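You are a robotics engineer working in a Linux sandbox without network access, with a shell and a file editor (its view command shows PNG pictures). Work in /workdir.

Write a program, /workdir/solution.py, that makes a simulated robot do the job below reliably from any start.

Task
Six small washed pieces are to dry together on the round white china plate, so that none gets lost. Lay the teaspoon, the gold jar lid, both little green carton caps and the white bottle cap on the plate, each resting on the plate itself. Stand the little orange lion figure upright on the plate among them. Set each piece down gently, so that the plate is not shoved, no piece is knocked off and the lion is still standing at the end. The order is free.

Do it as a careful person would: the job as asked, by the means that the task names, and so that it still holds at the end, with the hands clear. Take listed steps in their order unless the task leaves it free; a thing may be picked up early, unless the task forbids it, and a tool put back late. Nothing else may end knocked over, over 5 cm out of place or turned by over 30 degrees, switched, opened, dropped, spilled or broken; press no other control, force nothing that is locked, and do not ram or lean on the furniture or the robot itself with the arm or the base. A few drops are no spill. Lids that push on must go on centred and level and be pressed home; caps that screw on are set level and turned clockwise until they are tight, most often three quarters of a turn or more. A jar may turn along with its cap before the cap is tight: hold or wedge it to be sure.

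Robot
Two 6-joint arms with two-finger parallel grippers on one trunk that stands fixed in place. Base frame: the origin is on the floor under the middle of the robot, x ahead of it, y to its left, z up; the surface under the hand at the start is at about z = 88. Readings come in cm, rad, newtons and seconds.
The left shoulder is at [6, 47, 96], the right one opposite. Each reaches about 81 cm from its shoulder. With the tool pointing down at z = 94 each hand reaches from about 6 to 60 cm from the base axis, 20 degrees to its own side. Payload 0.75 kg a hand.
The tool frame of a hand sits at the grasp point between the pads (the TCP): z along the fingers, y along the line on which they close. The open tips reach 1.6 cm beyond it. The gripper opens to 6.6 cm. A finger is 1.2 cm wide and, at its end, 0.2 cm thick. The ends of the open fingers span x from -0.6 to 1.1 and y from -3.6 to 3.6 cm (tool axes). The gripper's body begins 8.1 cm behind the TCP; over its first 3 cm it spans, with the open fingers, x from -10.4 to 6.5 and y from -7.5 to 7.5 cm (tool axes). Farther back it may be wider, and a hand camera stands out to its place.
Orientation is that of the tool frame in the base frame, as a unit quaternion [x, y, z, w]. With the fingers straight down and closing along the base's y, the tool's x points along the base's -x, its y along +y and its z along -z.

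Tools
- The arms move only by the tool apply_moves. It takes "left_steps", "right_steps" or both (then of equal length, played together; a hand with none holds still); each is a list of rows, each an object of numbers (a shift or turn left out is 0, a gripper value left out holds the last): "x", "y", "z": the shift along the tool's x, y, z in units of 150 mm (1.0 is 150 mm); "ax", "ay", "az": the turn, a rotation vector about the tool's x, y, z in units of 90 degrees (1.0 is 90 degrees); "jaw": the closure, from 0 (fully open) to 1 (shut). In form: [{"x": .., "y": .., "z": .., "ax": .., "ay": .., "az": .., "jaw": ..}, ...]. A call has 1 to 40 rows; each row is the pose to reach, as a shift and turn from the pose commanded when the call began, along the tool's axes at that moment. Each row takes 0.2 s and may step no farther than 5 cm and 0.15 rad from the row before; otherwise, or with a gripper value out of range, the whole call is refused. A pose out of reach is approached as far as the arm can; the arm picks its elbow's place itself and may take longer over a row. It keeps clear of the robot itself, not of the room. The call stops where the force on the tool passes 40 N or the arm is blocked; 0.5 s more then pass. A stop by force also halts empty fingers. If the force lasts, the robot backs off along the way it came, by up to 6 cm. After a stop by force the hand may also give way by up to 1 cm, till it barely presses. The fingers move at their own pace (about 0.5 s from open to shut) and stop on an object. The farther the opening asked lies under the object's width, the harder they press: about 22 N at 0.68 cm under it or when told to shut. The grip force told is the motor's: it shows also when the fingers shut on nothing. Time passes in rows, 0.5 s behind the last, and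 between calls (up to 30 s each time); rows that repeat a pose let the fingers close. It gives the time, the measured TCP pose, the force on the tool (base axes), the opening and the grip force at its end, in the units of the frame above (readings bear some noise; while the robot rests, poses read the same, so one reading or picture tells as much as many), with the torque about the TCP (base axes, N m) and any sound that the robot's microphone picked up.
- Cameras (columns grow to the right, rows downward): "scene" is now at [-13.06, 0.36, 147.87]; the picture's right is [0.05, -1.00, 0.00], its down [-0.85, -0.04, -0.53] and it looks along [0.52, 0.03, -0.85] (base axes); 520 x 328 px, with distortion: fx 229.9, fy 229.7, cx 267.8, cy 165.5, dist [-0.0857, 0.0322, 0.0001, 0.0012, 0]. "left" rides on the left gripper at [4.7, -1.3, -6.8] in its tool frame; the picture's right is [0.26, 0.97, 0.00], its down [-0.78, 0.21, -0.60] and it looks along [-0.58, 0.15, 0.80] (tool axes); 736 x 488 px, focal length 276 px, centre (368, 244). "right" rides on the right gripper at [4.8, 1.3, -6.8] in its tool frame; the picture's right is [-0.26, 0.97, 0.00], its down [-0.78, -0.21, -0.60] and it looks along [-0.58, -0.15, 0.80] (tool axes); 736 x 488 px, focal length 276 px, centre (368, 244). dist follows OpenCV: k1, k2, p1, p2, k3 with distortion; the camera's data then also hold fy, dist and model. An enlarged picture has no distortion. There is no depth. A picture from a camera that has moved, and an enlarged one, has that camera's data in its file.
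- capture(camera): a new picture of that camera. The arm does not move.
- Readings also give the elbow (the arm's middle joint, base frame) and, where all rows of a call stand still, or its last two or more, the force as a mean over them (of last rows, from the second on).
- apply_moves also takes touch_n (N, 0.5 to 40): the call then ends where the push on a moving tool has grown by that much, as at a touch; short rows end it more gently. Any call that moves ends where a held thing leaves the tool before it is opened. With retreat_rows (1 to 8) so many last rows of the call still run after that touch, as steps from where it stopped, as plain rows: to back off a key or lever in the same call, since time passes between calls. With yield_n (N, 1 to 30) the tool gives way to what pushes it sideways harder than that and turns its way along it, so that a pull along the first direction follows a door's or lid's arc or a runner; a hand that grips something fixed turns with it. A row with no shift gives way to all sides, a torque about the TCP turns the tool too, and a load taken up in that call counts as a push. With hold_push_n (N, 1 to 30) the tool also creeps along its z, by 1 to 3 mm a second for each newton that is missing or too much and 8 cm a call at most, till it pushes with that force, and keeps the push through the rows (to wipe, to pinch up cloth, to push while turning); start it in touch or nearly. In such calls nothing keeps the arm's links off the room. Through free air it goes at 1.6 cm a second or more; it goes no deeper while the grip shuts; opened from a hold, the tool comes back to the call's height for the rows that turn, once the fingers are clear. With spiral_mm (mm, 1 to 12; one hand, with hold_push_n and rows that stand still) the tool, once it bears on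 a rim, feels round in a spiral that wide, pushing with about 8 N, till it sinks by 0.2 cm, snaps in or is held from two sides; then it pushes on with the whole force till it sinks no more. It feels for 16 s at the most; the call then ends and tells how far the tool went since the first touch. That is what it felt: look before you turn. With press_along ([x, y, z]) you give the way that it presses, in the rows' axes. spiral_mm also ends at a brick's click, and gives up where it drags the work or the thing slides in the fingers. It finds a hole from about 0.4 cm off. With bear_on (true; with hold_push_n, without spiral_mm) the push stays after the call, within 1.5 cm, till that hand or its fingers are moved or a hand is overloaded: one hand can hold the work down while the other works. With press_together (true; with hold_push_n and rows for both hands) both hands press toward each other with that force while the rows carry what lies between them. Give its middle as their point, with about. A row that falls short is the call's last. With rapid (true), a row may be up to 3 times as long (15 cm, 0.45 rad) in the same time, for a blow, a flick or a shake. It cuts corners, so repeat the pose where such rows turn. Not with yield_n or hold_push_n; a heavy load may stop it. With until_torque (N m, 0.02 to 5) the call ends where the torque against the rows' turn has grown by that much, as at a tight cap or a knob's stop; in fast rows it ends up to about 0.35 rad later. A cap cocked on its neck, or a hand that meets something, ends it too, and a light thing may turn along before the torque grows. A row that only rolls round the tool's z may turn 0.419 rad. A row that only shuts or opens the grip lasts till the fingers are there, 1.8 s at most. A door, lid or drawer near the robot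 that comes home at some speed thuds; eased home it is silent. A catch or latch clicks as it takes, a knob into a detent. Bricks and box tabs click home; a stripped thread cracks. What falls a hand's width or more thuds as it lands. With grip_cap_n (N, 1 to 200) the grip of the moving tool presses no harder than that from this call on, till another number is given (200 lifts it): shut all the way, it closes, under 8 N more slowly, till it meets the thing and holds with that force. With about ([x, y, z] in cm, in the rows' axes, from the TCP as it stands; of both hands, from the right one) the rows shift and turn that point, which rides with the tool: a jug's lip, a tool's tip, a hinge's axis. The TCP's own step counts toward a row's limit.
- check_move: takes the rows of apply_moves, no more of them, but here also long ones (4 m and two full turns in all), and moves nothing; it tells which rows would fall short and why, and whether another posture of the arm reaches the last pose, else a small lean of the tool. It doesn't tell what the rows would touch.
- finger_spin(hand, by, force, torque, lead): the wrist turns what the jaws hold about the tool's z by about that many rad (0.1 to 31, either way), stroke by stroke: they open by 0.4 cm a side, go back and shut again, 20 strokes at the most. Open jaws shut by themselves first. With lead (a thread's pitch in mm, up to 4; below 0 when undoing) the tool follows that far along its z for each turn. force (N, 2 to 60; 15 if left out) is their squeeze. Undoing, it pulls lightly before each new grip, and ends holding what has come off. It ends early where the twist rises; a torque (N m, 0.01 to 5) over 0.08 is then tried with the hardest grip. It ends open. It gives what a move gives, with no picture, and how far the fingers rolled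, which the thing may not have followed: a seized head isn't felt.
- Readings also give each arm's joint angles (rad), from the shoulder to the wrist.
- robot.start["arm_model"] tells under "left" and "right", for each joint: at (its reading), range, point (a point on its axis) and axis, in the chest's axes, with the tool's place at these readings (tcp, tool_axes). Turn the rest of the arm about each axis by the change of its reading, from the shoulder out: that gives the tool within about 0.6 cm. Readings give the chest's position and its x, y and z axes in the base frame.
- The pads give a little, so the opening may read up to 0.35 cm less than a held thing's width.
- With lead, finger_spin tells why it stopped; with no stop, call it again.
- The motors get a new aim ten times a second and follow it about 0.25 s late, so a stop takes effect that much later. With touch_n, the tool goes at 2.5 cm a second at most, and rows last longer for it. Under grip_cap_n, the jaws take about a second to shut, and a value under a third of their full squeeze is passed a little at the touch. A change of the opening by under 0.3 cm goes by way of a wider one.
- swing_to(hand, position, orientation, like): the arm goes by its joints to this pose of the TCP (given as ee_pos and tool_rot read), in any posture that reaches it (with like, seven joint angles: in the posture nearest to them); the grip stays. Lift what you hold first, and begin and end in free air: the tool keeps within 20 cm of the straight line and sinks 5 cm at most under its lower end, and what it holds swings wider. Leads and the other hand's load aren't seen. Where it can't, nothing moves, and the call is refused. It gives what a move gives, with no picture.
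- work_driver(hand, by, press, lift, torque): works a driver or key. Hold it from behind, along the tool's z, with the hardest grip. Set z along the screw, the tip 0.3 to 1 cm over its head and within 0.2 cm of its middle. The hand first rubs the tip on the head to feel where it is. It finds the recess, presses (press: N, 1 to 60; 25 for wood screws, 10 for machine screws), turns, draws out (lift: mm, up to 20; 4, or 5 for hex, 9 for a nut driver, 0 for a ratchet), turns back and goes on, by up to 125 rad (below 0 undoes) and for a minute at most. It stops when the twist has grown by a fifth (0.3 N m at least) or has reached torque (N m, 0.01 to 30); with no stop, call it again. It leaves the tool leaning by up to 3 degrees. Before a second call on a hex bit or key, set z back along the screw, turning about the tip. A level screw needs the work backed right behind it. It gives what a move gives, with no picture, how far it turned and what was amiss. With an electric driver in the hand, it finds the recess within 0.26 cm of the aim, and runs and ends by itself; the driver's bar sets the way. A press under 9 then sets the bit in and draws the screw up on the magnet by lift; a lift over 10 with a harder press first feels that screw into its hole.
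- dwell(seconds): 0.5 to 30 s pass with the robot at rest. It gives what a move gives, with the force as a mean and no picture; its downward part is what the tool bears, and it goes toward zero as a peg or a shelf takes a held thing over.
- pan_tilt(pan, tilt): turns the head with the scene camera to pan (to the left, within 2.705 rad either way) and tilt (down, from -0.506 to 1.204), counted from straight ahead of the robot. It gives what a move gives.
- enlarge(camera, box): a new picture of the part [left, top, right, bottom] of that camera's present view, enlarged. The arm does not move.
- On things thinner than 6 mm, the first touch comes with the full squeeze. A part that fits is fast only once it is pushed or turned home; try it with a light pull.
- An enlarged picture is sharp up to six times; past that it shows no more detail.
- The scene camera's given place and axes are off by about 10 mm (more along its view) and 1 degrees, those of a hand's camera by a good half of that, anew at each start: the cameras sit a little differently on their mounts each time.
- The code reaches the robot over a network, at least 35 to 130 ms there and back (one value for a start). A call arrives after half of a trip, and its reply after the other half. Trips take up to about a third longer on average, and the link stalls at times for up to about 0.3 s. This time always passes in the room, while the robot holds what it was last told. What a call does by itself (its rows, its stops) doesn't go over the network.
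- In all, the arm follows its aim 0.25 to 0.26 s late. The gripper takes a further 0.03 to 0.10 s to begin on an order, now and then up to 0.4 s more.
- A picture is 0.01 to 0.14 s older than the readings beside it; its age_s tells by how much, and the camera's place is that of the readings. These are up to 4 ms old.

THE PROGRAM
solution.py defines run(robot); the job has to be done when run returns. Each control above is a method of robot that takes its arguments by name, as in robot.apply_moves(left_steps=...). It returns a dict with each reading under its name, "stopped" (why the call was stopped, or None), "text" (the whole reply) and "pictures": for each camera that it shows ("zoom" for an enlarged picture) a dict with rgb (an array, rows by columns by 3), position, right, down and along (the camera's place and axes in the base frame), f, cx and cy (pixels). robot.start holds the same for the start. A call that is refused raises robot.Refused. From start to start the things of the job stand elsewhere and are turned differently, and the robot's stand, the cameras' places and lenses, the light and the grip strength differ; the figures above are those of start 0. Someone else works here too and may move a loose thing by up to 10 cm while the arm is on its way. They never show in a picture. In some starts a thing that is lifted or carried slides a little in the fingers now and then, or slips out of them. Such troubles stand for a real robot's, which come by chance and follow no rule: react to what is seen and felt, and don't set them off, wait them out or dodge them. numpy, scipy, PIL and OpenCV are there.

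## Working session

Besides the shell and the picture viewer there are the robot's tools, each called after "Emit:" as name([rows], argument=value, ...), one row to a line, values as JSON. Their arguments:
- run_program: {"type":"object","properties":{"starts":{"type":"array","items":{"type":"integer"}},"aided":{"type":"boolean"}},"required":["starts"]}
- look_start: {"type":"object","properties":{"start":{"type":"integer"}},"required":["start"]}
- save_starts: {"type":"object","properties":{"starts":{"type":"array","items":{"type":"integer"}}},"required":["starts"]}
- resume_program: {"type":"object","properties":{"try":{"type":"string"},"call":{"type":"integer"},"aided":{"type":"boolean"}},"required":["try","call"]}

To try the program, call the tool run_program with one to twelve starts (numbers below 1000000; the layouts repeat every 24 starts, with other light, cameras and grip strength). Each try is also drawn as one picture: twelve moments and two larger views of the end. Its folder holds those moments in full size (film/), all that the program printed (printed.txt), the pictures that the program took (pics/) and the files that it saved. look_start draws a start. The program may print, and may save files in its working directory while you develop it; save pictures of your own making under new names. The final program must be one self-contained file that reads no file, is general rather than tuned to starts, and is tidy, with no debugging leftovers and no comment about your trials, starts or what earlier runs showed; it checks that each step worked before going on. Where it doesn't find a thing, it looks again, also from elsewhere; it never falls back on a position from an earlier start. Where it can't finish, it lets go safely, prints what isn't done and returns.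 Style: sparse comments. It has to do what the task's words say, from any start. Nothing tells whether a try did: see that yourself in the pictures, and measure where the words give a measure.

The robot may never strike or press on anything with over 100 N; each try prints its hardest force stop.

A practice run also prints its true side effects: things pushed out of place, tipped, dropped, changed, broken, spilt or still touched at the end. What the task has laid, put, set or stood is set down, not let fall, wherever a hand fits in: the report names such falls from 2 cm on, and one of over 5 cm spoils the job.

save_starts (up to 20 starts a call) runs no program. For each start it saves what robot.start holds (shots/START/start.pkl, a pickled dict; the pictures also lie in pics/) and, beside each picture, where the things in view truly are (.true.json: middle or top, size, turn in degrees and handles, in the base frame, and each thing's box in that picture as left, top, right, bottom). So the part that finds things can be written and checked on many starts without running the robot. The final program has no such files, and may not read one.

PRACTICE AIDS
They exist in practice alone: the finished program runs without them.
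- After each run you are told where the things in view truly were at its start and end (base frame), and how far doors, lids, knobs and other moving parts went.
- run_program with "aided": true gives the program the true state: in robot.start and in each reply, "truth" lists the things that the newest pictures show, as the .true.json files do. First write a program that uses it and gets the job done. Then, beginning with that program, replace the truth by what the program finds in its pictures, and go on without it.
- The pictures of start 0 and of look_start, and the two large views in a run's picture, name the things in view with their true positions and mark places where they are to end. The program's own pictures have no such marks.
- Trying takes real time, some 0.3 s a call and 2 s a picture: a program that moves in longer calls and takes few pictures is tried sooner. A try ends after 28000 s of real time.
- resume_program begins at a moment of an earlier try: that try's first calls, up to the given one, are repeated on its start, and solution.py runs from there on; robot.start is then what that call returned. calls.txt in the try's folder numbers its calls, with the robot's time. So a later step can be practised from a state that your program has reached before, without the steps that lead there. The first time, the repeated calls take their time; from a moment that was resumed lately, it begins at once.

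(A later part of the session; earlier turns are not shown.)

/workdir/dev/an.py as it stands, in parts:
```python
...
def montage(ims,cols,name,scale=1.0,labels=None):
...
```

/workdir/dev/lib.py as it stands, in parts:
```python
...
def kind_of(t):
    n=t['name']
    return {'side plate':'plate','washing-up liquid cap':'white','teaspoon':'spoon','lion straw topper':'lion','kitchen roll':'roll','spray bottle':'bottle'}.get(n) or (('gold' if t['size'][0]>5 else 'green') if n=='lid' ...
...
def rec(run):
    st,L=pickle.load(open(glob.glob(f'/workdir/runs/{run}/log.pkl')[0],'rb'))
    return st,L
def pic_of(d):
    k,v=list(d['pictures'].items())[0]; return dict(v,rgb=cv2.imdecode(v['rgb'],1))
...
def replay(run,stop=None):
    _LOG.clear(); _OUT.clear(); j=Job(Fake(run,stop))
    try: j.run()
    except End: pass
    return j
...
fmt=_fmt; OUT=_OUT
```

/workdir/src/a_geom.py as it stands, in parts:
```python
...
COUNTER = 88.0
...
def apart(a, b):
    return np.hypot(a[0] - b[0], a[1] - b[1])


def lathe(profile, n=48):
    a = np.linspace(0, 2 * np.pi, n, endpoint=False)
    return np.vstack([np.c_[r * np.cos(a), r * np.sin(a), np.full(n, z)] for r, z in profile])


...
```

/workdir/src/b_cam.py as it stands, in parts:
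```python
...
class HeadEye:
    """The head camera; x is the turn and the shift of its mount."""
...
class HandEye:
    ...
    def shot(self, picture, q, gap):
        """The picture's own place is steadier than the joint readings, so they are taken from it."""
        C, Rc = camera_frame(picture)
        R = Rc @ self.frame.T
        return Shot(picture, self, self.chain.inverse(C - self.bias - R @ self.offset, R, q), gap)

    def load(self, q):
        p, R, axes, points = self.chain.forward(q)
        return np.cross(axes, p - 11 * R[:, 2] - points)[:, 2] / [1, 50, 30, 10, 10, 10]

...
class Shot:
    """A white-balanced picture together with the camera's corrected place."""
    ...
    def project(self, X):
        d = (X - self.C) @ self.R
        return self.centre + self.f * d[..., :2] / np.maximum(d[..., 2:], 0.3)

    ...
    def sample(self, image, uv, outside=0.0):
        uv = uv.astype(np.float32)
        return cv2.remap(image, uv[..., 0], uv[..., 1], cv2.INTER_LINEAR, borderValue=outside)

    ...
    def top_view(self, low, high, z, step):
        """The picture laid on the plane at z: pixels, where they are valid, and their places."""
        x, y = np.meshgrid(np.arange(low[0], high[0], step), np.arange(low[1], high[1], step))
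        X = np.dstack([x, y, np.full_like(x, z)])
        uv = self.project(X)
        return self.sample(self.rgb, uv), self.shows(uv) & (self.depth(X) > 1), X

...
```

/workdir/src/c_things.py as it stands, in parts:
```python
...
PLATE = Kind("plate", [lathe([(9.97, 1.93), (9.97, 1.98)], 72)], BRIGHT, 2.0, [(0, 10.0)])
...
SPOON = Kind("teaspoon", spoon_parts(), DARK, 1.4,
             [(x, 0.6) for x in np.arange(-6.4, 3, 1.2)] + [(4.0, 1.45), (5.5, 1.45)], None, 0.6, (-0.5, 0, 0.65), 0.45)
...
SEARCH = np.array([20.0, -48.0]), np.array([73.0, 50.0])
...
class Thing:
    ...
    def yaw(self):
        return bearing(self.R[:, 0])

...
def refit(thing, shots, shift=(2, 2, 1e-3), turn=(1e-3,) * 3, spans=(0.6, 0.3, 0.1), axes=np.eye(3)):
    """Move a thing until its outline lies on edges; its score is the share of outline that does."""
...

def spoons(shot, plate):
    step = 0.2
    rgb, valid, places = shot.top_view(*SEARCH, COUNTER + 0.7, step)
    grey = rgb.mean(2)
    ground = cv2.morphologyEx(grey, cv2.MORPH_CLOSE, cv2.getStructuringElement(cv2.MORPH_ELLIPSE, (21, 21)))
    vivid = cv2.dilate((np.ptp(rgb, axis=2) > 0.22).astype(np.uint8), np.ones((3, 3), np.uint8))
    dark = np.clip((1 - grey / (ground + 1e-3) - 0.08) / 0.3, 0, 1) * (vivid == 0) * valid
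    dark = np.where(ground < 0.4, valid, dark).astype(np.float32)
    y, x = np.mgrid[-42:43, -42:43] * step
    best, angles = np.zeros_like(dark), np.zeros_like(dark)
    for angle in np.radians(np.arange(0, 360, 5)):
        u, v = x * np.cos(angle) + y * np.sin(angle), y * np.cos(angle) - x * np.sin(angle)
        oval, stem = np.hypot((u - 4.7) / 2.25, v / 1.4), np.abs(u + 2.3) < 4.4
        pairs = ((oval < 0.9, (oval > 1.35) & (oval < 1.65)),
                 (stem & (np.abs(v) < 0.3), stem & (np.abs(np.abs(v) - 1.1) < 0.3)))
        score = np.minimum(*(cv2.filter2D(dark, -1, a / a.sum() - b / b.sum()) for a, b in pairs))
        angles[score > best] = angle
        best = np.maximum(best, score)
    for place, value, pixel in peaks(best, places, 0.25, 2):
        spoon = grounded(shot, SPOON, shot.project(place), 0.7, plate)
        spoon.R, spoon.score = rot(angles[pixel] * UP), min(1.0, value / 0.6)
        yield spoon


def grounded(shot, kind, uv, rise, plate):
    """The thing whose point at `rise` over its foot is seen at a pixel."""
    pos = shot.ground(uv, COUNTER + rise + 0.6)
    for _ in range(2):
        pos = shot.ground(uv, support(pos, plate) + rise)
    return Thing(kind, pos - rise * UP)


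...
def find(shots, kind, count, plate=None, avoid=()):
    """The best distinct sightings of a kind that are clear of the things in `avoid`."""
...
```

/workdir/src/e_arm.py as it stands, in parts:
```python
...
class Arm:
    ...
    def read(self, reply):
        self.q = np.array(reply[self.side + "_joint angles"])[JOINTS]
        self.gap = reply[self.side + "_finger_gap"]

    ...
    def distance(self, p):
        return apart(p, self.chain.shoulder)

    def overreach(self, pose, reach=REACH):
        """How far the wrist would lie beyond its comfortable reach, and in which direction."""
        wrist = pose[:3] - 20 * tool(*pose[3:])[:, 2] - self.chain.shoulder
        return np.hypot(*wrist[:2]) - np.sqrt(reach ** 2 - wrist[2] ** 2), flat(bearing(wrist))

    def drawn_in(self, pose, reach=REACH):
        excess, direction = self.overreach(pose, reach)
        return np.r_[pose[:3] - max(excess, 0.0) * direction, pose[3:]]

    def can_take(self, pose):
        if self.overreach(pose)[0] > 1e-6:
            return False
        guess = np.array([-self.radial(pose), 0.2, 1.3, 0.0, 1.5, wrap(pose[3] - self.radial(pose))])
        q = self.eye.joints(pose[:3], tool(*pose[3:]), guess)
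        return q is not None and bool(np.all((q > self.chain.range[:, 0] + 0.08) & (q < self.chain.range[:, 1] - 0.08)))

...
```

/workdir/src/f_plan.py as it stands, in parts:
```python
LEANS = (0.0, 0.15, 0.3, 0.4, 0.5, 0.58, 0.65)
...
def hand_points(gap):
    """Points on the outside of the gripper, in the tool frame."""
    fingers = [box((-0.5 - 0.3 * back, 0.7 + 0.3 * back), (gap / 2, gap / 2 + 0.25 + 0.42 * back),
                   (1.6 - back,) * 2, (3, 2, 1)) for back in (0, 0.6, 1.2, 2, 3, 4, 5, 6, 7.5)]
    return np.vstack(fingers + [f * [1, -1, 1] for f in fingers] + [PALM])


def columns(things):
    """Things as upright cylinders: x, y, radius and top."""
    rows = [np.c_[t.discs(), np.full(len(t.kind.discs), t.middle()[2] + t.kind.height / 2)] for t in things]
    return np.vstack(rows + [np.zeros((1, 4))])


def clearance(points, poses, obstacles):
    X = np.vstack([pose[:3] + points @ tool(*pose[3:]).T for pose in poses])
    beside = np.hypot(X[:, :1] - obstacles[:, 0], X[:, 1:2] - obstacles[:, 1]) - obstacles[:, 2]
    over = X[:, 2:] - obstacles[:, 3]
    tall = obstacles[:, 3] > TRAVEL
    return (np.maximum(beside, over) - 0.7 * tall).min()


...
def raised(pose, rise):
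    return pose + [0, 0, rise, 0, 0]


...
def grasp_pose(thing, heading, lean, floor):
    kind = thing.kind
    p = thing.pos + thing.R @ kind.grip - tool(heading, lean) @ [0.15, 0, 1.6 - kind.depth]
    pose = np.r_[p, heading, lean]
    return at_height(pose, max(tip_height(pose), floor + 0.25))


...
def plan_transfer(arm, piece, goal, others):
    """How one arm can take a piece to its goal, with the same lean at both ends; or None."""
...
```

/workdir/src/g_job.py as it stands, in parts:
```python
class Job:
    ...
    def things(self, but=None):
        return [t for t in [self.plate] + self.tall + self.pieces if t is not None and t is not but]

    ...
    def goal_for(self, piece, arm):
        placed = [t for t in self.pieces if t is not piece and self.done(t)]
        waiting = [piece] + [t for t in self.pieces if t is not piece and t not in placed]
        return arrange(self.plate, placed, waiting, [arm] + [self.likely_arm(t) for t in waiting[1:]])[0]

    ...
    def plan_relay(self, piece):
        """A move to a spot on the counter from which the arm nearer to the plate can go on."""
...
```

Emit:
run_program(starts=[7,4,13,16], aided=true)

```text
start 7: the program ran to its end; ended at 359 s after 195 calls; force stops 0; side effects: none; picture: runs/009_start7/film.png
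truly, at the start (base frame, cm): teaspoon middle [33.9, -30.6, 88.7], turned 20.0 degrees; side plate middle [49.9, 0.7, 89.0], turned 14.0 degrees; lid middle [50.0, -22.0, 88.7], turned -90.0 degrees; lid middle [39.0, 16.0, 88.5], turned -90.0 degrees; lid middle [40.0, -20.0, 88.5], turned -90.0 degrees; washing-up liquid cap middle [30.0, 12.0, 88.9], turned -90.0 degrees; lion straw topper middle [38.6, 22.3, 90.0], turned 29.0 degrees; top linen unit drawer middle [42.1, 4.1, 77.2], slid to 0.0 (shut 0.0, open 38.5); spray bottle trigger middle [65.0, -18.3, 110.5], turned to -0.0 degrees (shut 0.0, open 20.0); spray bottle middle [65.0, -22.0, 101.5], turned -90.0 degrees; kitchen roll middle [65.0, 26.0, 99.5], turned -90.0 degrees; heater power button middle [45.4, -31.3, 144.0], slid to -0.0 (shut 0.0, open 0.4)
truly, at the end (base frame, cm): teaspoon middle [49.2, 0.2, 89.5], turned 36.0 degrees; side plate middle [49.9, 1.1, 89.0], turned 10.0 degrees; lid middle [52.9, -2.7, 89.6], turned -82.0 degrees; lid middle [53.3, 7.0, 89.5], turned -72.0 degrees; lid middle [47.7, -4.3, 89.2], turned -67.0 degrees; washing-up liquid cap middle [49.1, 7.4, 89.8], turned -80.0 degrees; lion straw topper middle [46.5, 3.0, 90.6], turned -15.0 degrees; heater temperature dial middle [44.8, -46.5, 143.0], turned to 0.0 degrees (shut -45.0, open 45.0); kitchen roll middle [65.0, 26.0, 99.5], turned -90.0 degrees
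truly, parts that move: top linen unit drawer slides from 0 (shut) to 385 (open) mm: 0 at the start, 0 to 0 on the way, 0 at the end; spray bottle trigger turns from 0 (shut) to 20 (open) degrees: -0 at the start, -0 to -0 on the way, -0 at the end; heater power button slides from 0 (shut) to 4 (open) mm: -0 at the start, -0 to -0 on the way, -0 at the end; heater temperature dial turns from -45 (shut) to 45 (open) degrees: 0 at the start, 0 to 0 on the way, 0 at the end; second linen unit drawer slides from 0 (shut) to 385 (open) mm: 0 at the start, 0 to 0 on the way, 0 at the end; pure water lever turns from 0 (shut) to 80 (open) degrees: 0 at the start, 0 to 0 on the way, 0 at the end; filtered water lever turns from 0 (shut) to 80 (open) degrees: 0 at the start, 0 to 0 on the way, 0 at the end
calls 195 cpu 58

start 4: the program ran to its end; ended at 366 s after 192 calls; force stops 0; side effects: none; picture: runs/009_start4/film.png
truly, at the start (base frame, cm): teaspoon middle [32.1, -22.8, 88.7], turned -110.0 degrees; side plate middle [32.3, 2.0, 89.0], turned -170.0 degrees; lid middle [50.0, -17.0, 88.7], turned -90.0 degrees; lid middle [39.0, 21.0, 88.5], turned -90.0 degrees; lid middle [40.0, -15.0, 88.5], turned -90.0 degrees; washing-up liquid cap middle [30.0, 17.0, 88.9], turned -90.0 degrees; lion straw topper middle [57.9, 21.9, 90.0], turned -163.0 degrees; top linen unit drawer middle [42.1, 9.1, 77.2], slid to 0.0 (shut 0.0, open 38.5); spray bottle trigger middle [65.0, -13.3, 110.5], turned to -0.0 degrees (shut 0.0, open 20.0); spray bottle middle [65.0, -17.0, 101.5], turned -90.0 degrees; kitchen roll middle [65.0, 31.0, 99.5], turned -90.0 degrees
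truly, at the end (base frame, cm): teaspoon middle [28.1, 3.6, 89.7], turned -109.0 degrees; side plate middle [32.2, 1.9, 89.0], turned -168.0 degrees; lid middle [36.1, -1.5, 89.7], turned -69.0 degrees; lid middle [32.4, 6.8, 89.2], turned -74.0 degrees; lid middle [30.2, -2.6, 89.2], turned -124.0 degrees; washing-up liquid cap middle [36.2, 4.6, 89.5], turned -10.0 degrees; lion straw topper middle [31.7, 2.1, 90.6], turned 163.0 degrees; kitchen roll middle [65.0, 31.0, 99.5], turned -90.0 degrees
truly, parts that move: top linen unit drawer slides from 0 (shut) to 385 (open) mm: 0 at the start, 0 to 0 on the way, 0 at the end; spray bottle trigger turns from 0 (shut) to 20 (open) degrees: -0 at the start, -0 to -0 on the way, -0 at the end; pure water lever turns from 0 (shut) to 80 (open) degrees: 0 at the start, 0 to 0 on the way, 0 at the end; second linen unit drawer slides from 0 (shut) to 385 (open) mm: 0 at the start, 0 to 0 on the way, 0 at the end; filtered water lever turns from 0 (shut) to 80 (open) degrees: 0 at the start, 0 to 0 on the way, 0 at the end
calls 192 cpu 61

start 13: the program ran to its end; ended at 327 s after 167 calls; force stops 0; side effects: none; picture: runs/009_start13/film.png
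truly, at the start (base frame, cm): teaspoon middle [42.2, -34.2, 88.7], turned -1.0 degrees; side plate middle [53.5, 2.7, 89.0], turned -169.0 degrees; lid middle [50.0, -22.0, 88.7], turned -90.0 degrees; lid middle [39.0, 16.0, 88.5], turned -90.0 degrees; lid middle [40.0, -20.0, 88.5], turned -90.0 degrees; washing-up liquid cap middle [30.0, 12.0, 88.9], turned -90.0 degrees; lion straw topper middle [35.5, 10.5, 90.0], turned -24.0 degrees; spray bottle trigger middle [65.0, -18.3, 110.5], turned to -0.0 degrees (shut 0.0, open 20.0); spray bottle middle [65.0, -22.0, 101.5], turned -90.0 degrees; top linen unit drawer middle [42.1, 4.1, 77.2], slid to 0.0 (shut 0.0, open 38.5); heater plug middle [73.8, -27.7, 94.2], turned -90.0 degrees; kitchen roll middle [65.0, 26.0, 99.5], turned -90.0 degrees; pure water lever middle [64.0, -52.7, 93.0], turned to 0.0 degrees (shut 0.0, open 80.0)
truly, at the end (base frame, cm): teaspoon middle [42.2, -34.2, 88.7], turned -1.0 degrees; side plate middle [53.6, 2.8, 89.0], turned -170.0 degrees; lid middle [50.6, -1.6, 89.7], turned -74.0 degrees; lid middle [49.5, 8.3, 89.5], turned -54.0 degrees; lid middle [47.6, 3.1, 89.4], turned -95.0 degrees; washing-up liquid cap middle [57.9, 8.2, 89.9], turned -72.0 degrees; lion straw topper middle [51.9, 4.3, 90.6], turned -16.0 degrees
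truly, parts that move: spray bottle trigger turns from 0 (shut) to 20 (open) degrees: -0 at the start, -0 to -0 on the way, -0 at the end; top linen unit drawer slides from 0 (shut) to 385 (open) mm: 0 at the start, 0 to 0 on the way, 0 at the end; pure water lever turns from 0 (shut) to 80 (open) degrees: 0 at the start, 0 to 0 on the way, 0 at the end; second linen unit drawer slides from 0 (shut) to 385 (open) mm: 0 at the start, 0 to 0 on the way, 0 at the end; filtered water lever turns from 0 (shut) to 80 (open) degrees: 0 at the start, 0 to 0 on the way, 0 at the end
calls 167 cpu 66

start 16: the program ran to its end; ended at 350 s after 194 calls; force stops 0; side effects: none; picture: runs/009_start16/film.png
truly, at the start (base frame, cm): teaspoon middle [27.4, -27.2, 88.7], turned -96.0 degrees; side plate middle [35.6, 3.1, 89.0], turned -176.0 degrees; lid middle [50.0, -17.0, 88.7], turned -90.0 degrees; lid middle [39.0, 21.0, 88.5], turned -90.0 degrees; lid middle [40.0, -15.0, 88.5], turned -90.0 degrees; washing-up liquid cap middle [30.0, 17.0, 88.9], turned -90.0 degrees; lion straw topper middle [59.1, 11.4, 90.0], turned -20.0 degrees; top linen unit drawer middle [42.1, 9.1, 77.2], slid to 0.0 (shut 0.0, open 38.5); spray bottle trigger middle [65.0, -13.3, 110.5], turned to -0.0 degrees (shut 0.0, open 20.0); spray bottle middle [65.0, -17.0, 101.5], turned -90.0 degrees; kitchen roll middle [65.0, 31.0, 99.5], turned -90.0 degrees
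truly, at the end (base frame, cm): teaspoon middle [35.1, 3.3, 89.3], turned 174.0 degrees; side plate middle [35.8, 3.2, 89.0], turned 176.0 degrees; lid middle [34.4, -1.2, 89.6], turned -76.0 degrees; lid middle [40.3, -0.5, 89.2], turned -162.0 degrees; lid middle [31.7, 8.0, 89.4], turned -70.0 degrees; washing-up liquid cap middle [41.0, 6.3, 89.8], turned -125.0 degrees; lion straw topper middle [36.2, 7.2, 90.6], turned -38.0 degrees; kitchen roll middle [65.0, 31.0, 99.5], turned -90.0 degrees; pure water lever middle [64.0, -47.7, 93.0], turned to 0.0 degrees (shut 0.0, open 80.0)
truly, parts that move: top linen unit drawer slides from 0 (shut) to 385 (open) mm: 0 at the start, 0 to 0 on the way, 0 at the end; spray bottle trigger turns from 0 (shut) to 20 (open) degrees: -0 at the start, -0 to -0 on the way, -0 at the end; pure water lever turns from 0 (shut) to 80 (open) degrees: 0 at the start, 0 to 0 on the way, 0 at the end; second linen unit drawer slides from 0 (shut) to 385 (open) mm: 0 at the start, 0 to 0 on the way, 0 at the end; filtered water lever turns from 0 (shut) to 80 (open) degrees: 0 at the start, 0 to 0 on the way, 0 at the end
calls 194 cpu 60
```

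View /workdir/runs/009_start7/film.png

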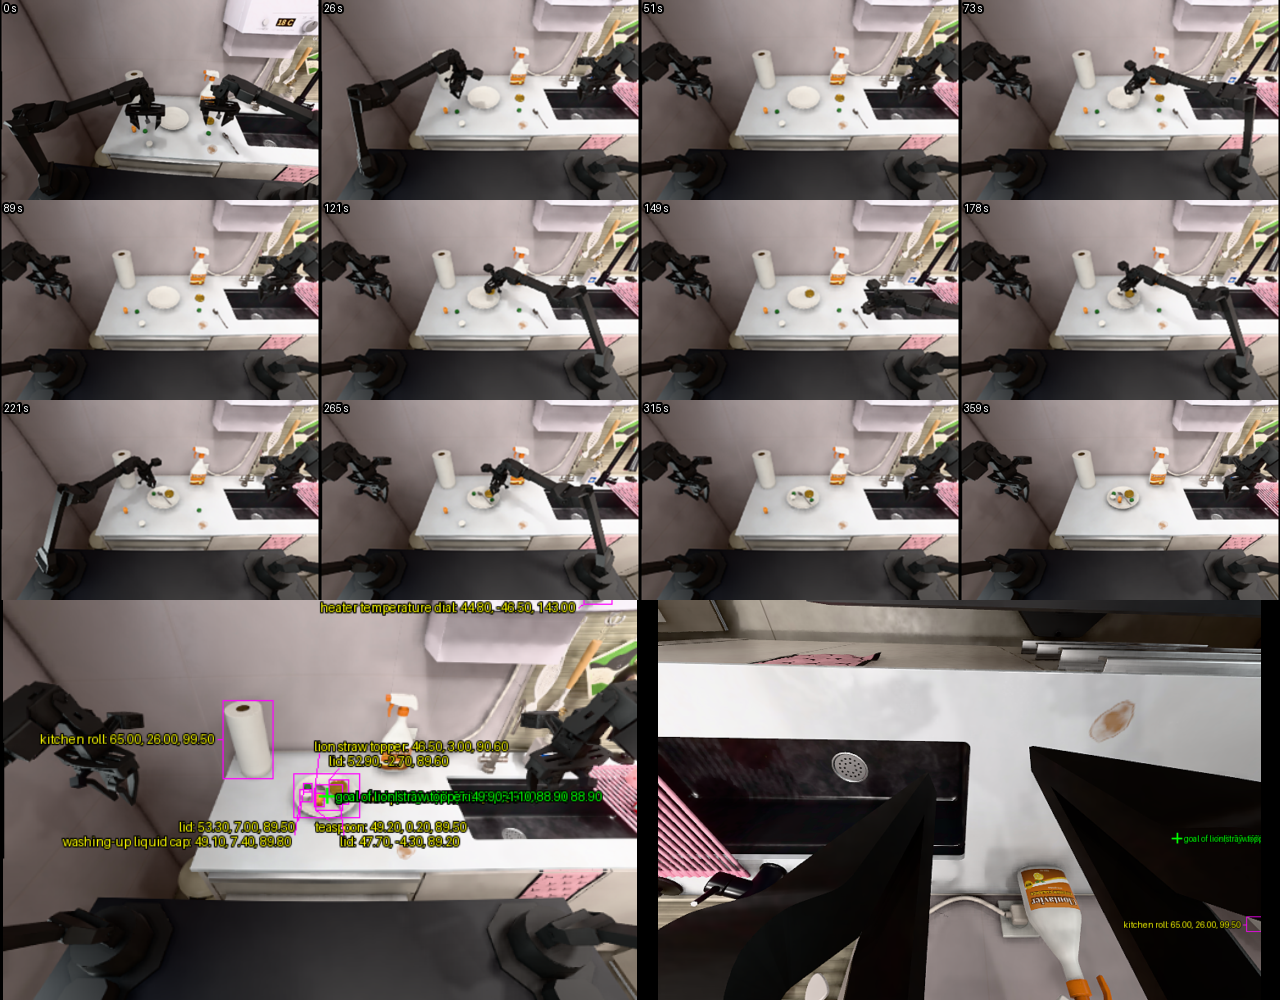

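```bash
cd /workdir; for s in 7 13; do echo == $s; grep -v -e glide -e sink -e survey -e calibrated -e sight runs/009_start$s/dev.txt | cut -c1-190; done
```

```text
== 7
 42 plan right <gold 50.43,-21.76,88.00 yaw0 tilt0 s0.96> -> <gold 53.33,-3.11,89.25 yaw36 tilt0 s0.00> twist 0.00 lean 0.50 gap 6.6 cost 1.00
 48 grasp [-0.03  0.06  0.1 ] [ 50.16 -21.96  89.99   0.52   0.5 ]
 49 gap 6.00
 52 load <gold 53.44,-3.16,91.25 yaw13 tilt0 s0.00> <gold 53.29,-3.30,91.33 yaw13 tilt1 s0.96>
 53 plate <plate 50.26,0.93,88.00 yaw-0 tilt0 s1.00> <plate 50.27,0.91,88.00 yaw0 tilt0 s0.42> <plate 50.25,0.94,88.00 yaw0 tilt0 s0.82> [<plate 50.25,0.94,88.00 yaw0 tilt0 s0.82> <plate 53.
 59 put False [-0.13 -0.07  0.01] <gold 53.48,-3.02,89.27 yaw13 tilt1 s0.00> <plate 50.26,0.93,88.00 yaw-0 tilt0 s1.00>
 67 plan right <teasp 33.80,-30.40,88.00 yaw20 tilt0 s1.00> -> <teasp 49.85,0.40,88.99 yaw41 tilt0 s0.00> twist -0.19 lean 0.50 gap 2.6 cost 1.21
 73 grasp [0.02 0.02 0.12] [ 33.78 -30.65  89.99   0.37   0.5 ]
 74 gap 0.53
 77 load <teasp 49.98,0.31,91.18 yaw41 tilt0 s0.00> <teasp 50.06,0.30,90.80 yaw40 tilt0 s0.74>
 78 plate <plate 50.25,0.86,88.00 yaw0 tilt0 s1.00> <plate 50.32,0.88,88.00 yaw0 tilt0 s0.48> <plate 50.24,0.86,88.00 yaw-0 tilt0 s0.78> [<plate 50.24,0.86,88.00 yaw-0 tilt0 s0.78> <plate 67
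 85 put False [-0.08  0.11  0.62] <teasp 49.93,0.27,88.37 yaw41 tilt0 s0.00> <plate 50.25,0.86,88.00 yaw0 tilt0 s1.00>
 93 plan left <green 39.32,16.23,88.00 yaw0 tilt0 s1.00> -> <green 53.40,7.56,89.50 yaw19 tilt0 s0.00> twist -0.60 lean 0.40 gap 4.6 cost 1.15
 99 grasp [ 0.03 -0.03 -0.03] [39.19 16.51 90.   -1.35  0.4 ]
100 gap 2.63
103 load <green 53.47,7.63,91.21 yaw20 tilt0 s0.00> <green 53.43,7.71,91.23 yaw20 tilt1 s0.98>
104 plate <plate 50.25,0.86,88.00 yaw0 tilt0 s1.00> <plate 50.14,0.87,88.00 yaw-0 tilt0 s0.47> <plate 50.25,0.87,88.00 yaw0 tilt0 s0.92> [<plate 50.25,0.87,88.00 yaw-0 tilt0 s0.92> <plate 66
110 put False [-0.04  0.17  0.07] <green 53.43,7.38,89.43 yaw20 tilt1 s0.00> <plate 50.25,0.86,88.00 yaw0 tilt0 s1.00>
118 plan right <green 40.41,-19.82,88.00 yaw0 tilt0 s1.00> -> <green 48.24,-4.38,88.98 yaw40 tilt0 s0.00> twist 0.00 lean 0.30 gap 4.6 cost 1.75
124 grasp [-0.01  0.03 -0.05] [ 40.31 -19.9   89.99   0.67   0.3 ]
125 gap 2.61
128 load <green 48.27,-4.36,91.29 yaw41 tilt0 s0.00> <green 48.27,-4.37,91.51 yaw41 tilt2 s1.00>
129 plate <plate 50.31,1.25,88.00 yaw-0 tilt0 s1.00> <plate 50.37,1.25,88.00 yaw-0 tilt0 s0.74> <plate 50.31,1.25,88.00 yaw-0 tilt0 s0.88> [<plate 50.31,1.25,88.00 yaw-0 tilt0 s0.88> <plate 
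136 put False [ 0.1  -0.12  0.33] <green 48.15,-4.26,88.65 yaw24 tilt0 s0.00> <plate 50.31,1.25,88.00 yaw-0 tilt0 s1.00>
144 plan left <white 30.34,12.19,88.00 yaw0 tilt0 s1.00> -> <white 49.24,7.60,89.32 yaw52 tilt0 s0.00> twist 0.00 lean 0.30 gap 5.4 cost 0.60
150 grasp [-0.07 -0.02  0.05] [30.28 12.16 89.99 -0.96  0.3 ]
151 gap 3.34
154 load <white 49.22,7.64,91.21 yaw12 tilt0 s0.00> <white 49.22,7.65,91.18 yaw12 tilt0 s0.96>
155 plate <plate 50.30,1.18,88.00 yaw0 tilt0 s1.00> <plate 50.24,1.17,88.00 yaw0 tilt0 s0.59> <plate 50.31,1.20,88.00 yaw0 tilt0 s0.82> [<plate 50.31,1.20,88.00 yaw0 tilt0 s0.82> <plate 66.7
162 put False [-0.13  0.03  0.22] <white 49.37,7.57,89.10 yaw12 tilt0 s0.00> <plate 50.30,1.18,88.00 yaw0 tilt0 s1.00>
170 plan left <lion 38.90,22.55,88.00 yaw24 tilt0 s1.00> -> <lion 46.78,3.47,88.62 yaw20 tilt0 s0.00> twist 0.00 lean 0.30 gap 5.4 cost 0.94
176 grasp [0.01 0.03 0.05] [38.89 22.47 90.66 -0.64  0.3 ]
177 gap 3.18
180 load <lion 46.75,3.48,91.18 yaw-16 tilt0 s0.00> <lion 46.77,3.47,91.14 yaw-15 tilt1 s0.95>
181 plate <plate 50.27,1.40,88.00 yaw0 tilt0 s1.00> <plate 50.24,1.34,88.00 yaw0 tilt0 s0.35> <plate 50.28,1.41,88.00 yaw0 tilt0 s0.85> [<plate 50.28,1.41,88.00 yaw-0 tilt0 s0.85> <plate 65.
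187 put False [0.02 0.27 0.01] <lion 46.77,3.17,88.61 yaw-15 tilt1 s0.00> <plate 50.27,1.40,88.00 yaw0 tilt0 s1.00>
== 13
 42 plan right <gold 50.09,-22.25,88.00 yaw-0 tilt0 s0.98> -> <gold 50.29,-2.22,89.50 yaw-41 tilt0 s0.00> twist 0.00 lean 0.40 gap 6.6 cost 0.80
 48 grasp [-0.09 -0.03 -0.01] [ 49.93 -22.4   90.     0.51   0.4 ]
 49 gap 6.01
 52 load <gold 50.29,-2.33,91.06 yaw16 tilt0 s0.00> <gold 50.16,-2.43,91.22 yaw16 tilt1 s0.95>
 53 plate <plate 53.64,2.47,88.00 yaw0 tilt0 s1.00> <plate 53.65,2.42,88.00 yaw-0 tilt0 s0.96> <plate 53.65,2.49,88.00 yaw0 tilt0 s0.82> [<plate 53.65,2.49,88.00 yaw0 tilt0 s0.82> <plate 70.
 58 put False [-0.16 -0.03  0.09] <gold 50.46,-2.18,89.42 yaw16 tilt0 s0.00> <plate 53.64,2.47,88.00 yaw0 tilt0 s1.00>
 66 plan left <green 39.20,15.86,88.00 yaw0 tilt0 s1.00> -> <green 49.25,8.26,89.45 yaw-27 tilt0 s0.00> twist -0.60 lean 0.30 gap 4.6 cost 0.71
 72 grasp [-0.02  0.02  0.04] [39.14 16.05 89.99 -1.35  0.3 ]
 73 gap 2.61
 76 load <green 49.18,8.23,91.28 yaw36 tilt0 s0.00> <green 49.20,8.22,91.37 yaw36 tilt2 s1.00>
 77 plate <plate 53.66,2.47,88.00 yaw-0 tilt0 s1.00> <plate 53.64,2.50,88.00 yaw0 tilt0 s0.94> <plate 53.67,2.49,88.00 yaw-0 tilt0 s0.85> [<plate 53.67,2.49,88.00 yaw0 tilt0 s0.85> <plate 62
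 83 put False [-0.11  0.06  0.29] <green 49.37,8.20,89.16 yaw36 tilt0 s0.00> <plate 53.66,2.47,88.00 yaw-0 tilt0 s1.00>
 91 plan right <green 40.11,-20.25,88.00 yaw0 tilt0 s1.00> -> <green 47.26,2.54,89.13 yaw-57 tilt0 s0.00> twist 0.00 lean 0.50 gap 4.6 cost 1.89
 97 grasp [-0.02 -0.05 -0.05] [ 39.91 -20.44  89.99   0.67   0.5 ]
 98 gap 2.59
101 load <green 47.14,2.53,91.22 yaw-5 tilt0 s0.00> <green 46.90,2.40,91.47 yaw-5 tilt1 s1.00>
102 plate <plate 53.65,2.47,88.00 yaw0 tilt0 s1.00> <plate 53.55,2.49,88.00 yaw0 tilt0 s0.78> <plate 53.65,2.48,88.00 yaw0 tilt0 s0.76> [<plate 53.65,2.48,88.00 yaw0 tilt0 s0.76> <plate 66.6
109 put False [-0.11 -0.06  0.29] <green 47.38,2.61,88.84 yaw-5 tilt1 s0.00> <plate 53.65,2.47,88.00 yaw0 tilt0 s1.00>
117 plan left <white 30.18,11.84,88.00 yaw-0 tilt0 s0.97> -> <white 58.16,8.03,89.55 yaw-54 tilt0 s0.00> twist 0.00 lean 0.50 gap 5.4 cost 1.00
123 grasp [-0.07  0.06 -0.04] [30.09 11.95 89.99 -0.97  0.5 ]
124 gap 3.32
127 load <white 58.10,8.03,91.15 yaw18 tilt0 s0.00> <white 58.10,8.05,91.20 yaw18 tilt0 s0.90>
128 plate <plate 53.65,2.48,88.00 yaw-0 tilt0 s1.00> <plate 53.48,2.53,88.00 yaw-0 tilt0 s0.23> <plate 53.66,2.49,88.00 yaw-0 tilt0 s0.89> [<plate 53.66,2.49,88.00 yaw-0 tilt0 s0.89> <plate 
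134 put False [ 0.   -0.09  0.19] <white 58.17,8.12,89.36 yaw18 tilt0 s0.00> <plate 53.65,2.48,88.00 yaw-0 tilt0 s1.00>
142 plan left <lion 35.68,10.33,88.00 yaw-24 tilt0 s0.97> -> <lion 52.08,4.14,88.62 yaw-58 tilt0 s0.00> twist 0.00 lean 0.40 gap 5.4 cost 2.18
148 grasp [ 0.09 -0.05  0.12] [35.71 10.29 90.66 -0.89  0.4 ]
149 gap 3.05
152 load <lion 52.00,4.14,91.24 yaw-16 tilt0 s0.00> <lion 51.93,4.10,91.39 yaw-17 tilt2 s1.00>
153 plate <plate 53.71,2.62,88.00 yaw-0 tilt0 s0.98> <plate 53.78,2.62,88.00 yaw-0 tilt0 s0.34> <plate 53.72,2.63,88.00 yaw0 tilt0 s0.75> [<plate 53.72,2.63,88.00 yaw0 tilt0 s0.75> <plate 65
159 put False [0.01 0.   0.01] <lion 52.08,4.14,88.65 yaw-18 tilt2 s0.00> <plate 53.71,2.62,88.00 yaw-0 tilt0 s0.98>
```

```bash
cd /workdir/dev; cat > t16.py <<'E'
from lib import *
j=replay('009_start13',43)
sh=j.tiles[2]
print([fmt(t) for s in j.tiles for t in spoons(s,j.plate)])
rgb,valid,pl=sh.top_view(*SEARCH,COUNTER+0.7,0.2)
st,L=rec('009_start13')
a=pic_of(L[7][2])['rgb']; b=pic_of(L[-2][2])['rgb']
st,L=rec('009_start16'); c=pic_of(L[-2][2])['rgb']; st,L=rec('009_start4'); d=pic_of(L[-2][2])['rgb']
montage([a,b,c,d],2,'m1.png',1.2)
E
python t16.py
```

```text
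['<teasp 20.60,23.20,88.00 yaw-95 tilt0 s0.81>', '<teasp 44.53,7.95,89.75 yaw-125 tilt0 s0.81>', '<teasp 20.40,17.20,88.00 yaw-95 tilt0 s0.78>', '<teasp 44.36,7.57,89.72 yaw-120 tilt0 s0.78>', '<teasp 42.20,-34.20,88.00 yaw0 tilt0 s1.00>', '<teasp 57.80,-46.40,88.00 yaw90 tilt0 s0.83>']
```

View /workdir/m1.png

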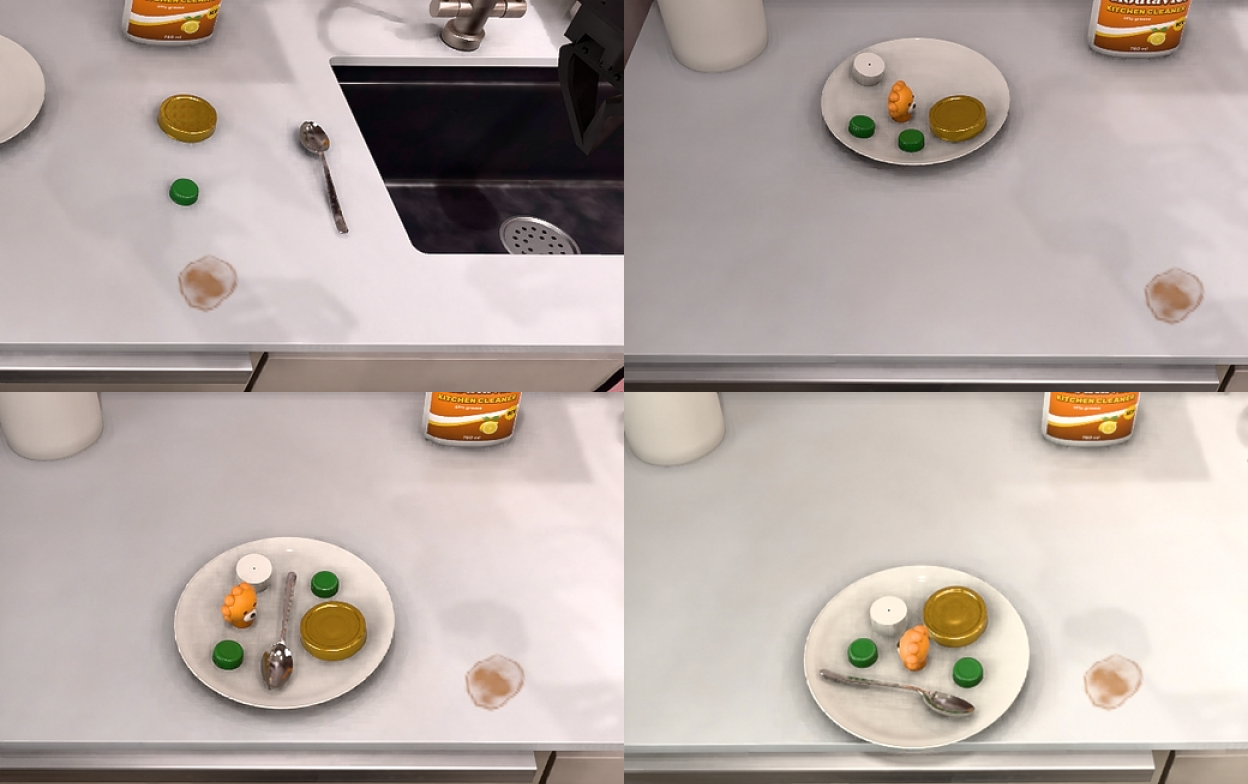

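```bash
cd /workdir/dev; grep survey ../runs/009_start13/dev.txt | grep -o '<teasp[^>]*>'; cat > t17.py <<'E'
from lib import *
j=replay('009_start13',66)
print(fmt(j))
sp=[t for t in j.pieces if t.kind is SPOON][0]
for arm in j.arms:
    g=j.goal_for(sp,arm); print(arm.side,arm.distance(sp.pos),fmt(g),arm.distance(g.pos),plan_transfer(arm,sp,g,j.things(but=sp)) is not None)
print(j.plan_relay(sp))
arm=j.arms[1]
for flip in (0,np.pi):
  for lean in LEANS:
    pose=grasp_pose(sp,sp.yaw()+flip,lean,88); print(flip,lean,'over %.1f'%arm.overreach(raised(pose,1))[0],arm.can_take(pose),'%.1f'%clearance(hand_points(2.6),[pose,arm.drawn_in(raised(pose,4))],columns(j.things(but=sp))))
E
python t17.py
```

```text
<teasp 43.80,-34.60,88.00 yaw0 tilt0 s1.00>
<teasp 43.80,-34.60,88.00 yaw0 tilt0 s1.00>
<teasp 65.00,36.20,88.00 yaw10 tilt0 s1.00>
<teasp 65.00,36.20,88.00 yaw10 tilt0 s1.00>
<teasp 65.00,36.20,88.00 yaw10 tilt0 s1.00>
<teasp 65.00,36.20,88.00 yaw10 tilt0 s1.00>
<teasp 65.00,36.20,88.00 yaw10 tilt0 s1.00>
<plate 53.66,2.47,88.00 yaw-0 tilt0 s1.00> <kitch 65.00,25.75,88.00 yaw0 tilt0 s0.93> <spray 65.38,-23.41,88.00 yaw90 tilt0 s0.00> <gold 51.03,-2.08,88.62 yaw0 tilt0 s0.67> <teasp 65.00,36.20,88.00 yaw10 tilt0 s1.00> <green 39.20,15.86,88.00 yaw0 tilt0 s1.00> <green 40.10,-20.25,88.00 yaw0 tilt0 s1.00> <white 30.19,11.84,88.00 yaw-0 tilt0 s0.97> <lion 35.68,10.33,88.00 yaw-23 tilt0 s1.00>
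left 59.978530325441916 <teasp 55.37,5.63,89.27 yaw-35 tilt0 s0.00> 64.40287013740121 False
right 102.00443176646876 <teasp 50.15,4.23,89.50 yaw49 tilt0 s0.00> 67.63278098203808 False
None
0 0.0 over 46.4 False -3.2
0 0.15 over 44.2 False -3.6
0 0.3 over 41.9 False -3.4
0 0.4 over 40.4 False -3.6
0 0.5 over 38.9 False -3.6
0 0.58 over 37.8 False -3.6
0 0.65 over 36.8 False -3.4
3.141592653589793 0.0 over 46.2 False -3.4
3.141592653589793 0.15 over 48.4 False -3.6
3.141592653589793 0.3 over 50.5 False -3.6
3.141592653589793 0.4 over 51.8 False -3.2
3.141592653589793 0.5 over 53.1 False -2.7
3.141592653589793 0.58 over 54.0 False -2.2
3.141592653589793 0.65 over 54.7 False -1.7
```

```bash
cd /workdir/dev; cat > mkset.py <<'E'
from lib import *
import os
# head tiles with calibrated eye and truth
for run in sys.argv[1:]:
    j=replay(run,43); st,L=rec(run); out=[]; k=0
    while k<len(L)-3:
        if all(L[k+i][0]=='enlarge' for i in range(4)):
            T={}
            for i in range(4):
                for t in L[k+i][2].get('truth') or []: T[(t['name'],tuple(np.round(t['centre'])))]=t
            out.append((k,[L[k+i][2]['pictures']['zoom'] for i in range(4)],list(T.values()))); k+=4
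        else: k+=1
    pickle.dump((j.head.x,out),open(f'set_{run}.pkl','wb')); print(run,len(out))
E
python mkset.py 008_start7 008_start9 009_start7 009_start4 009_start13 009_start16
cat >> lib.py <<'E'
def sets(pat='*',every=1):
    for f in sorted(glob.glob(f'/workdir/dev/set_{pat}.pkl')):
        x,out=pickle.load(open(f,'rb')); eye=HeadEye(); eye.x=x
        for k,pics,T in (out[:1]+out[2:])[::every]:
            yield f[17:-4],k,[Shot(dict(p,rgb=cv2.imdecode(p['rgb'],1)),eye) for p in pics],T
E
cat > t18.py <<'E'
from lib import *
import lib
def feats(shot,t):
    a=np.linspace(0,2*np.pi,24,endpoint=False)
    ring=np.vstack([np.c_[4.7+3.1*np.cos(a),2.2*np.sin(a)][np.cos(a)>-0.7],[[x,s*1.2] for x in np.arange(-7.5,2,1.0) for s in(-1,1)],[[-8,0]]])
    X=t.pos+np.c_[ring,np.full(len(ring),0.5)]@t.R.T
    c=shot.sample(shot.rgb,shot.project(X)[None])[0]; g=c.mean(1); viv=np.ptp(c,axis=1)>0.22
    bowl=t.pos+(lathe([(0.3,0.6),(0.7,0.6)],12)*[2.25,1.4,1]+[4.7,0,0])@t.R.T
    stem=t.pos+np.array([[x,0,0.3+0.08*(x+6)] for x in np.arange(-6,2.1,0.5)])@t.R.T
    b=shot.sample(shot.rgb,shot.project(bowl)[None])[0].mean(1); s=shot.sample(shot.rgb,shot.project(stem)[None])[0].mean(1)
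    m=np.median(g[~viv]) if (~viv).any() else 1
    return 'sur %.2f p10 %.2f bowl %.2f stem %.2f'%(m,np.percentile(g[~viv],10)/m,np.median(b)/m,np.median(s)/m)
src=open('/workdir/src/c_things.py').read()
i=src.index('def spoons'); e=src.index('def grounded'); exec(src[i:e].replace('min(1.0, value / 0.6)','value'),lib.__dict__)
rows=[]
for run,k,shots,T in sets(every=2):
    plate=find(shots[1:],PLATE,1)[0]; sp=[t for t in T if kind_of(t)=='spoon'][0]
    for s in shots[1:]:
        for t in lib.spoons(s,plate):
            r=refit(t,[s],turn=(1e-3,1e-3,0.1)); real=apart(t.pos,sp['centre'])<3
            rows.append((real,'%s %d %s %s val %.2f refit %.2f %s'%(run,k,real,t.pos[:2].round(),t.score,r.score,feats(s,r))))
seen=set()
for real,r in sorted(rows,key=lambda r:r[0]):
    key=(r.split()[0],r.split('[')[1].split(']')[0])
    if key not in seen: print(r)
    seen.add(key)
E
python t18.py
```

```text
008_start7 14
008_start9 14
009_start7 8
009_start4 8
009_start13 7
009_start16 8
008_start7 4 False [21. 23.] val 0.48 refit 0.47 sur 0.46 p10 0.00 bowl 0.92 stem 0.74
008_start7 4 False [21. 10.] val 0.47 refit 0.42 sur 0.48 p10 0.00 bowl 0.88 stem 0.72
008_start7 4 False [21. 19.] val 0.49 refit 0.44 sur 0.15 p10 0.00 bowl 1.71 stem 1.70
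008_start7 4 False [21. 12.] val 0.47 refit 0.18 sur 0.41 p10 0.00 bowl 0.65 stem 0.69
008_start7 4 False [ 58. -46.] val 0.48 refit 0.37 sur 0.74 p10 0.08 bowl 0.05 stem 0.05
008_start7 88 False [21.  9.] val 0.47 refit 0.20 sur 0.33 p10 0.00 bowl 1.08 stem 1.03
008_start7 88 False [21. 18.] val 0.48 refit 0.33 sur 0.00 p10 nan bowl nan stem inf
008_start7 88 False [45. -7.] val 0.49 refit 0.31 sur 0.77 p10 0.00 bowl 0.79 stem 0.53
008_start7 88 False [ 39. -40.] val 0.48 refit 0.23 sur 1.02 p10 0.05 bowl 0.09 stem 0.13
008_start7 201 False [ 34. -46.] val 0.47 refit 0.25 sur 1.03 p10 0.11 bowl 0.13 stem 0.16
008_start9 4 False [30. 46.] val 0.47 refit 0.15 sur 0.21 p10 0.00 bowl 0.85 stem 0.90
008_start9 4 False [ 44. -31.] val 0.54 refit 0.16 sur 0.04 p10 0.00 bowl 1.00 stem 2.74
008_start9 4 False [ 58. -36.] val 0.50 refit 0.29 sur 0.63 p10 0.10 bowl 0.05 stem 0.06
008_start9 94 False [21.  8.] val 0.48 refit 0.47 sur 0.46 p10 0.00 bowl 1.04 stem 0.66
008_start9 94 False [57. 46.] val 0.43 refit 0.20 sur 0.39 p10 0.71 bowl 0.91 stem 0.79
008_start9 94 False [ 42. -31.] val 0.54 refit 0.18 sur 0.05 p10 0.00 bowl 1.00 stem 2.61
008_start9 94 False [ 58. -37.] val 0.49 refit 0.31 sur 0.63 p10 0.11 bowl 0.06 stem 0.06
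008_start9 94 False [ 52. -31.] val 0.47 refit 0.22 sur 0.63 p10 0.07 bowl 0.06 stem 0.06
009_start13 4 False [21. 23.] val 0.49 refit 0.49 sur 0.45 p10 0.00 bowl 1.01 stem 0.67
009_start13 4 False [45.  8.] val 0.48 refit 0.44 sur 0.93 p10 0.00 bowl 0.82 stem 0.37
009_start13 4 False [20. 17.] val 0.47 refit 0.45 sur 0.26 p10 0.00 bowl 0.98 stem 0.92
009_start13 4 False [44.  8.] val 0.47 refit 0.36 sur 0.80 p10 0.78 bowl 0.79 stem 0.37
009_start13 4 False [ 58. -46.] val 0.50 refit 0.35 sur 0.69 p10 0.11 bowl 0.05 stem 0.06
009_start13 87 False [45.  9.] val 0.48 refit 0.48 sur 0.91 p10 0.00 bowl 0.89 stem 0.36
009_start13 87 False [65. 36.] val 0.65 refit 0.18 sur 0.31 p10 0.00 bowl 1.06 stem 1.16
009_start13 87 False [71. 36.] val 0.52 refit 0.44 sur 0.00 p10 nan bowl nan stem inf
009_start13 87 False [50. -6.] val 0.50 refit 0.27 sur 0.71 p10 0.79 bowl 0.85 stem 0.69
009_start16 4 False [21.  8.] val 0.47 refit 0.46 sur 0.46 p10 0.00 bowl 0.87 stem 0.64
009_start16 4 False [55. 41.] val 0.46 refit 0.16 sur 0.40 p10 0.74 bowl 0.94 stem 0.83
009_start16 4 False [21.  6.] val 0.41 refit 0.35 sur 0.30 p10 0.00 bowl 0.30 stem 0.73
009_start16 4 False [21.  1.] val 0.41 refit 0.43 sur 0.27 p10 0.00 bowl 0.41 stem 0.70
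009_start16 4 False [ 40. -36.] val 0.46 refit 0.26 sur 1.01 p10 0.05 bowl 0.10 stem 0.14
009_start16 89 False [21.  9.] val 0.46 refit 0.45 sur 0.46 p10 0.00 bowl 0.86 stem 0.69
009_start16 89 False [21. 11.] val 0.46 refit 0.41 sur 0.46 p10 0.00 bowl 0.92 stem 0.70
009_start16 89 False [ 58. -42.] val 0.47 refit 0.37 sur 0.72 p10 0.09 bowl 0.05 stem 0.06
009_start16 89 False [ 52. -36.] val 0.46 refit 0.16 sur 0.67 p10 0.06 bowl 0.07 stem 0.06
009_start4 4 False [21. 19.] val 0.47 refit 0.42 sur 0.48 p10 0.00 bowl 0.97 stem 0.72
009_start4 4 False [21. 26.] val 0.47 refit 0.49 sur 0.48 p10 0.00 bowl 0.81 stem 0.81
009_start4 4 False [21. -9.] val 0.46 refit 0.38 sur 0.31 p10 0.00 bowl 0.87 stem 1.05
009_start4 4 False [ 58. -41.] val 0.50 refit 0.28 sur 0.75 p10 0.16 bowl 0.10 stem 0.11
009_start4 86 False [21. 20.] val 0.47 refit 0.42 sur 0.49 p10 0.00 bowl 0.98 stem 0.69
009_start4 86 False [21. 13.] val 0.47 refit 0.41 sur 0.51 p10 0.00 bowl 0.93 stem 0.74
009_start4 86 False [ 21. -10.] val 0.42 refit 0.27 sur 0.16 p10 0.00 bowl 0.33 stem 2.10
009_start4 86 False [ 58. -42.] val 0.50 refit 0.37 sur 0.81 p10 0.14 bowl 0.10 stem 0.10
009_start7 4 False [21. 23.] val 0.51 refit 0.44 sur 0.48 p10 0.00 bowl 0.93 stem 0.71
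009_start7 4 False [21. 14.] val 0.47 refit 0.41 sur 0.49 p10 0.00 bowl 0.81 stem 0.75
009_start7 4 False [21. 19.] val 0.48 refit 0.25 sur 0.15 p10 0.00 bowl 1.96 stem 1.73
009_start7 4 False [21. 17.] val 0.47 refit 0.22 sur 0.39 p10 0.00 bowl 0.78 stem 0.67
009_start7 4 False [ 58. -46.] val 0.49 refit 0.37 sur 0.74 p10 0.08 bowl 0.05 stem 0.05
009_start7 89 False [21. 16.] val 0.47 refit 0.26 sur 0.48 p10 0.00 bowl 0.75 stem 0.61
009_start7 89 False [21. 18.] val 0.49 refit 0.37 sur 0.00 p10 nan bowl nan stem inf
009_start7 89 False [ 34. -46.] val 0.47 refit 0.26 sur 1.03 p10 0.11 bowl 0.13 stem 0.15
009_start7 191 False [21. 15.] val 0.47 refit 0.24 sur 0.50 p10 0.00 bowl 0.70 stem 0.61
008_start7 4 True [ 34. -30.] val 0.83 refit 0.49 sur 0.90 p10 0.86 bowl 0.35 stem 0.61
008_start7 88 True [52. -2.] val 0.84 refit 0.68 sur 0.93 p10 0.82 bowl 0.48 stem 0.54
008_start9 4 True [ 39. -21.] val 0.82 refit 0.66 sur 0.98 p10 0.85 bowl 0.42 stem 0.55
008_start9 94 True [35. -3.] val 0.64 refit 0.64 sur 0.82 p10 0.84 bowl 0.58 stem 0.70
009_start13 4 True [ 42. -34.] val 0.84 refit 0.80 sur 0.96 p10 0.81 bowl 0.39 stem 0.24
009_start16 4 True [ 27. -27.] val 0.77 refit 0.52 sur 0.90 p10 0.89 bowl 0.43 stem 0.56
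009_start16 89 True [35.  3.] val 0.83 refit 0.69 sur 0.84 p10 0.92 bowl 0.47 stem 0.64
009_start4 4 True [ 33. -21.] val 0.70 refit 0.39 sur 0.95 p10 0.00 bowl 0.56 stem 0.63
009_start4 4 True [ 32. -22.] val 0.74 refit 0.51 sur 0.94 p10 0.94 bowl 0.53 stem 0.63
009_start4 86 True [28.  4.] val 0.68 refit 0.33 sur 0.86 p10 0.87 bowl 0.57 stem 0.64
009_start4 137 True [29.  4.] val 0.68 refit 0.49 sur 0.84 p10 0.81 bowl 0.60 stem 0.60
009_start7 4 True [ 34. -30.] val 0.84 refit 0.64 sur 0.91 p10 0.85 bowl 0.37 stem 0.58
009_start7 89 True [49. -0.] val 0.84 refit 0.55 sur 0.91 p10 0.75 bowl 0.51 stem 0.61
009_start7 140 True [49.  0.] val 0.83 refit 0.54 sur 0.85 p10 0.82 bowl 0.54 stem 0.64/workdir/dev/t18.py:12: RuntimeWarning: invalid value encountered in scalar divide
  return 'sur %.2f p10 %.2f bowl %.2f stem %.2f'%(m,np.percentile(g[~viv],10)/m,np.median(b)/m,np.median(s)/m)
/workdir/dev/t18.py:12: RuntimeWarning: divide by zero encountered in scalar divide
  return 'sur %.2f p10 %.2f bowl %.2f stem %.2f'%(m,np.percentile(g[~viv],10)/m,np.median(b)/m,np.median(s)/m)
```

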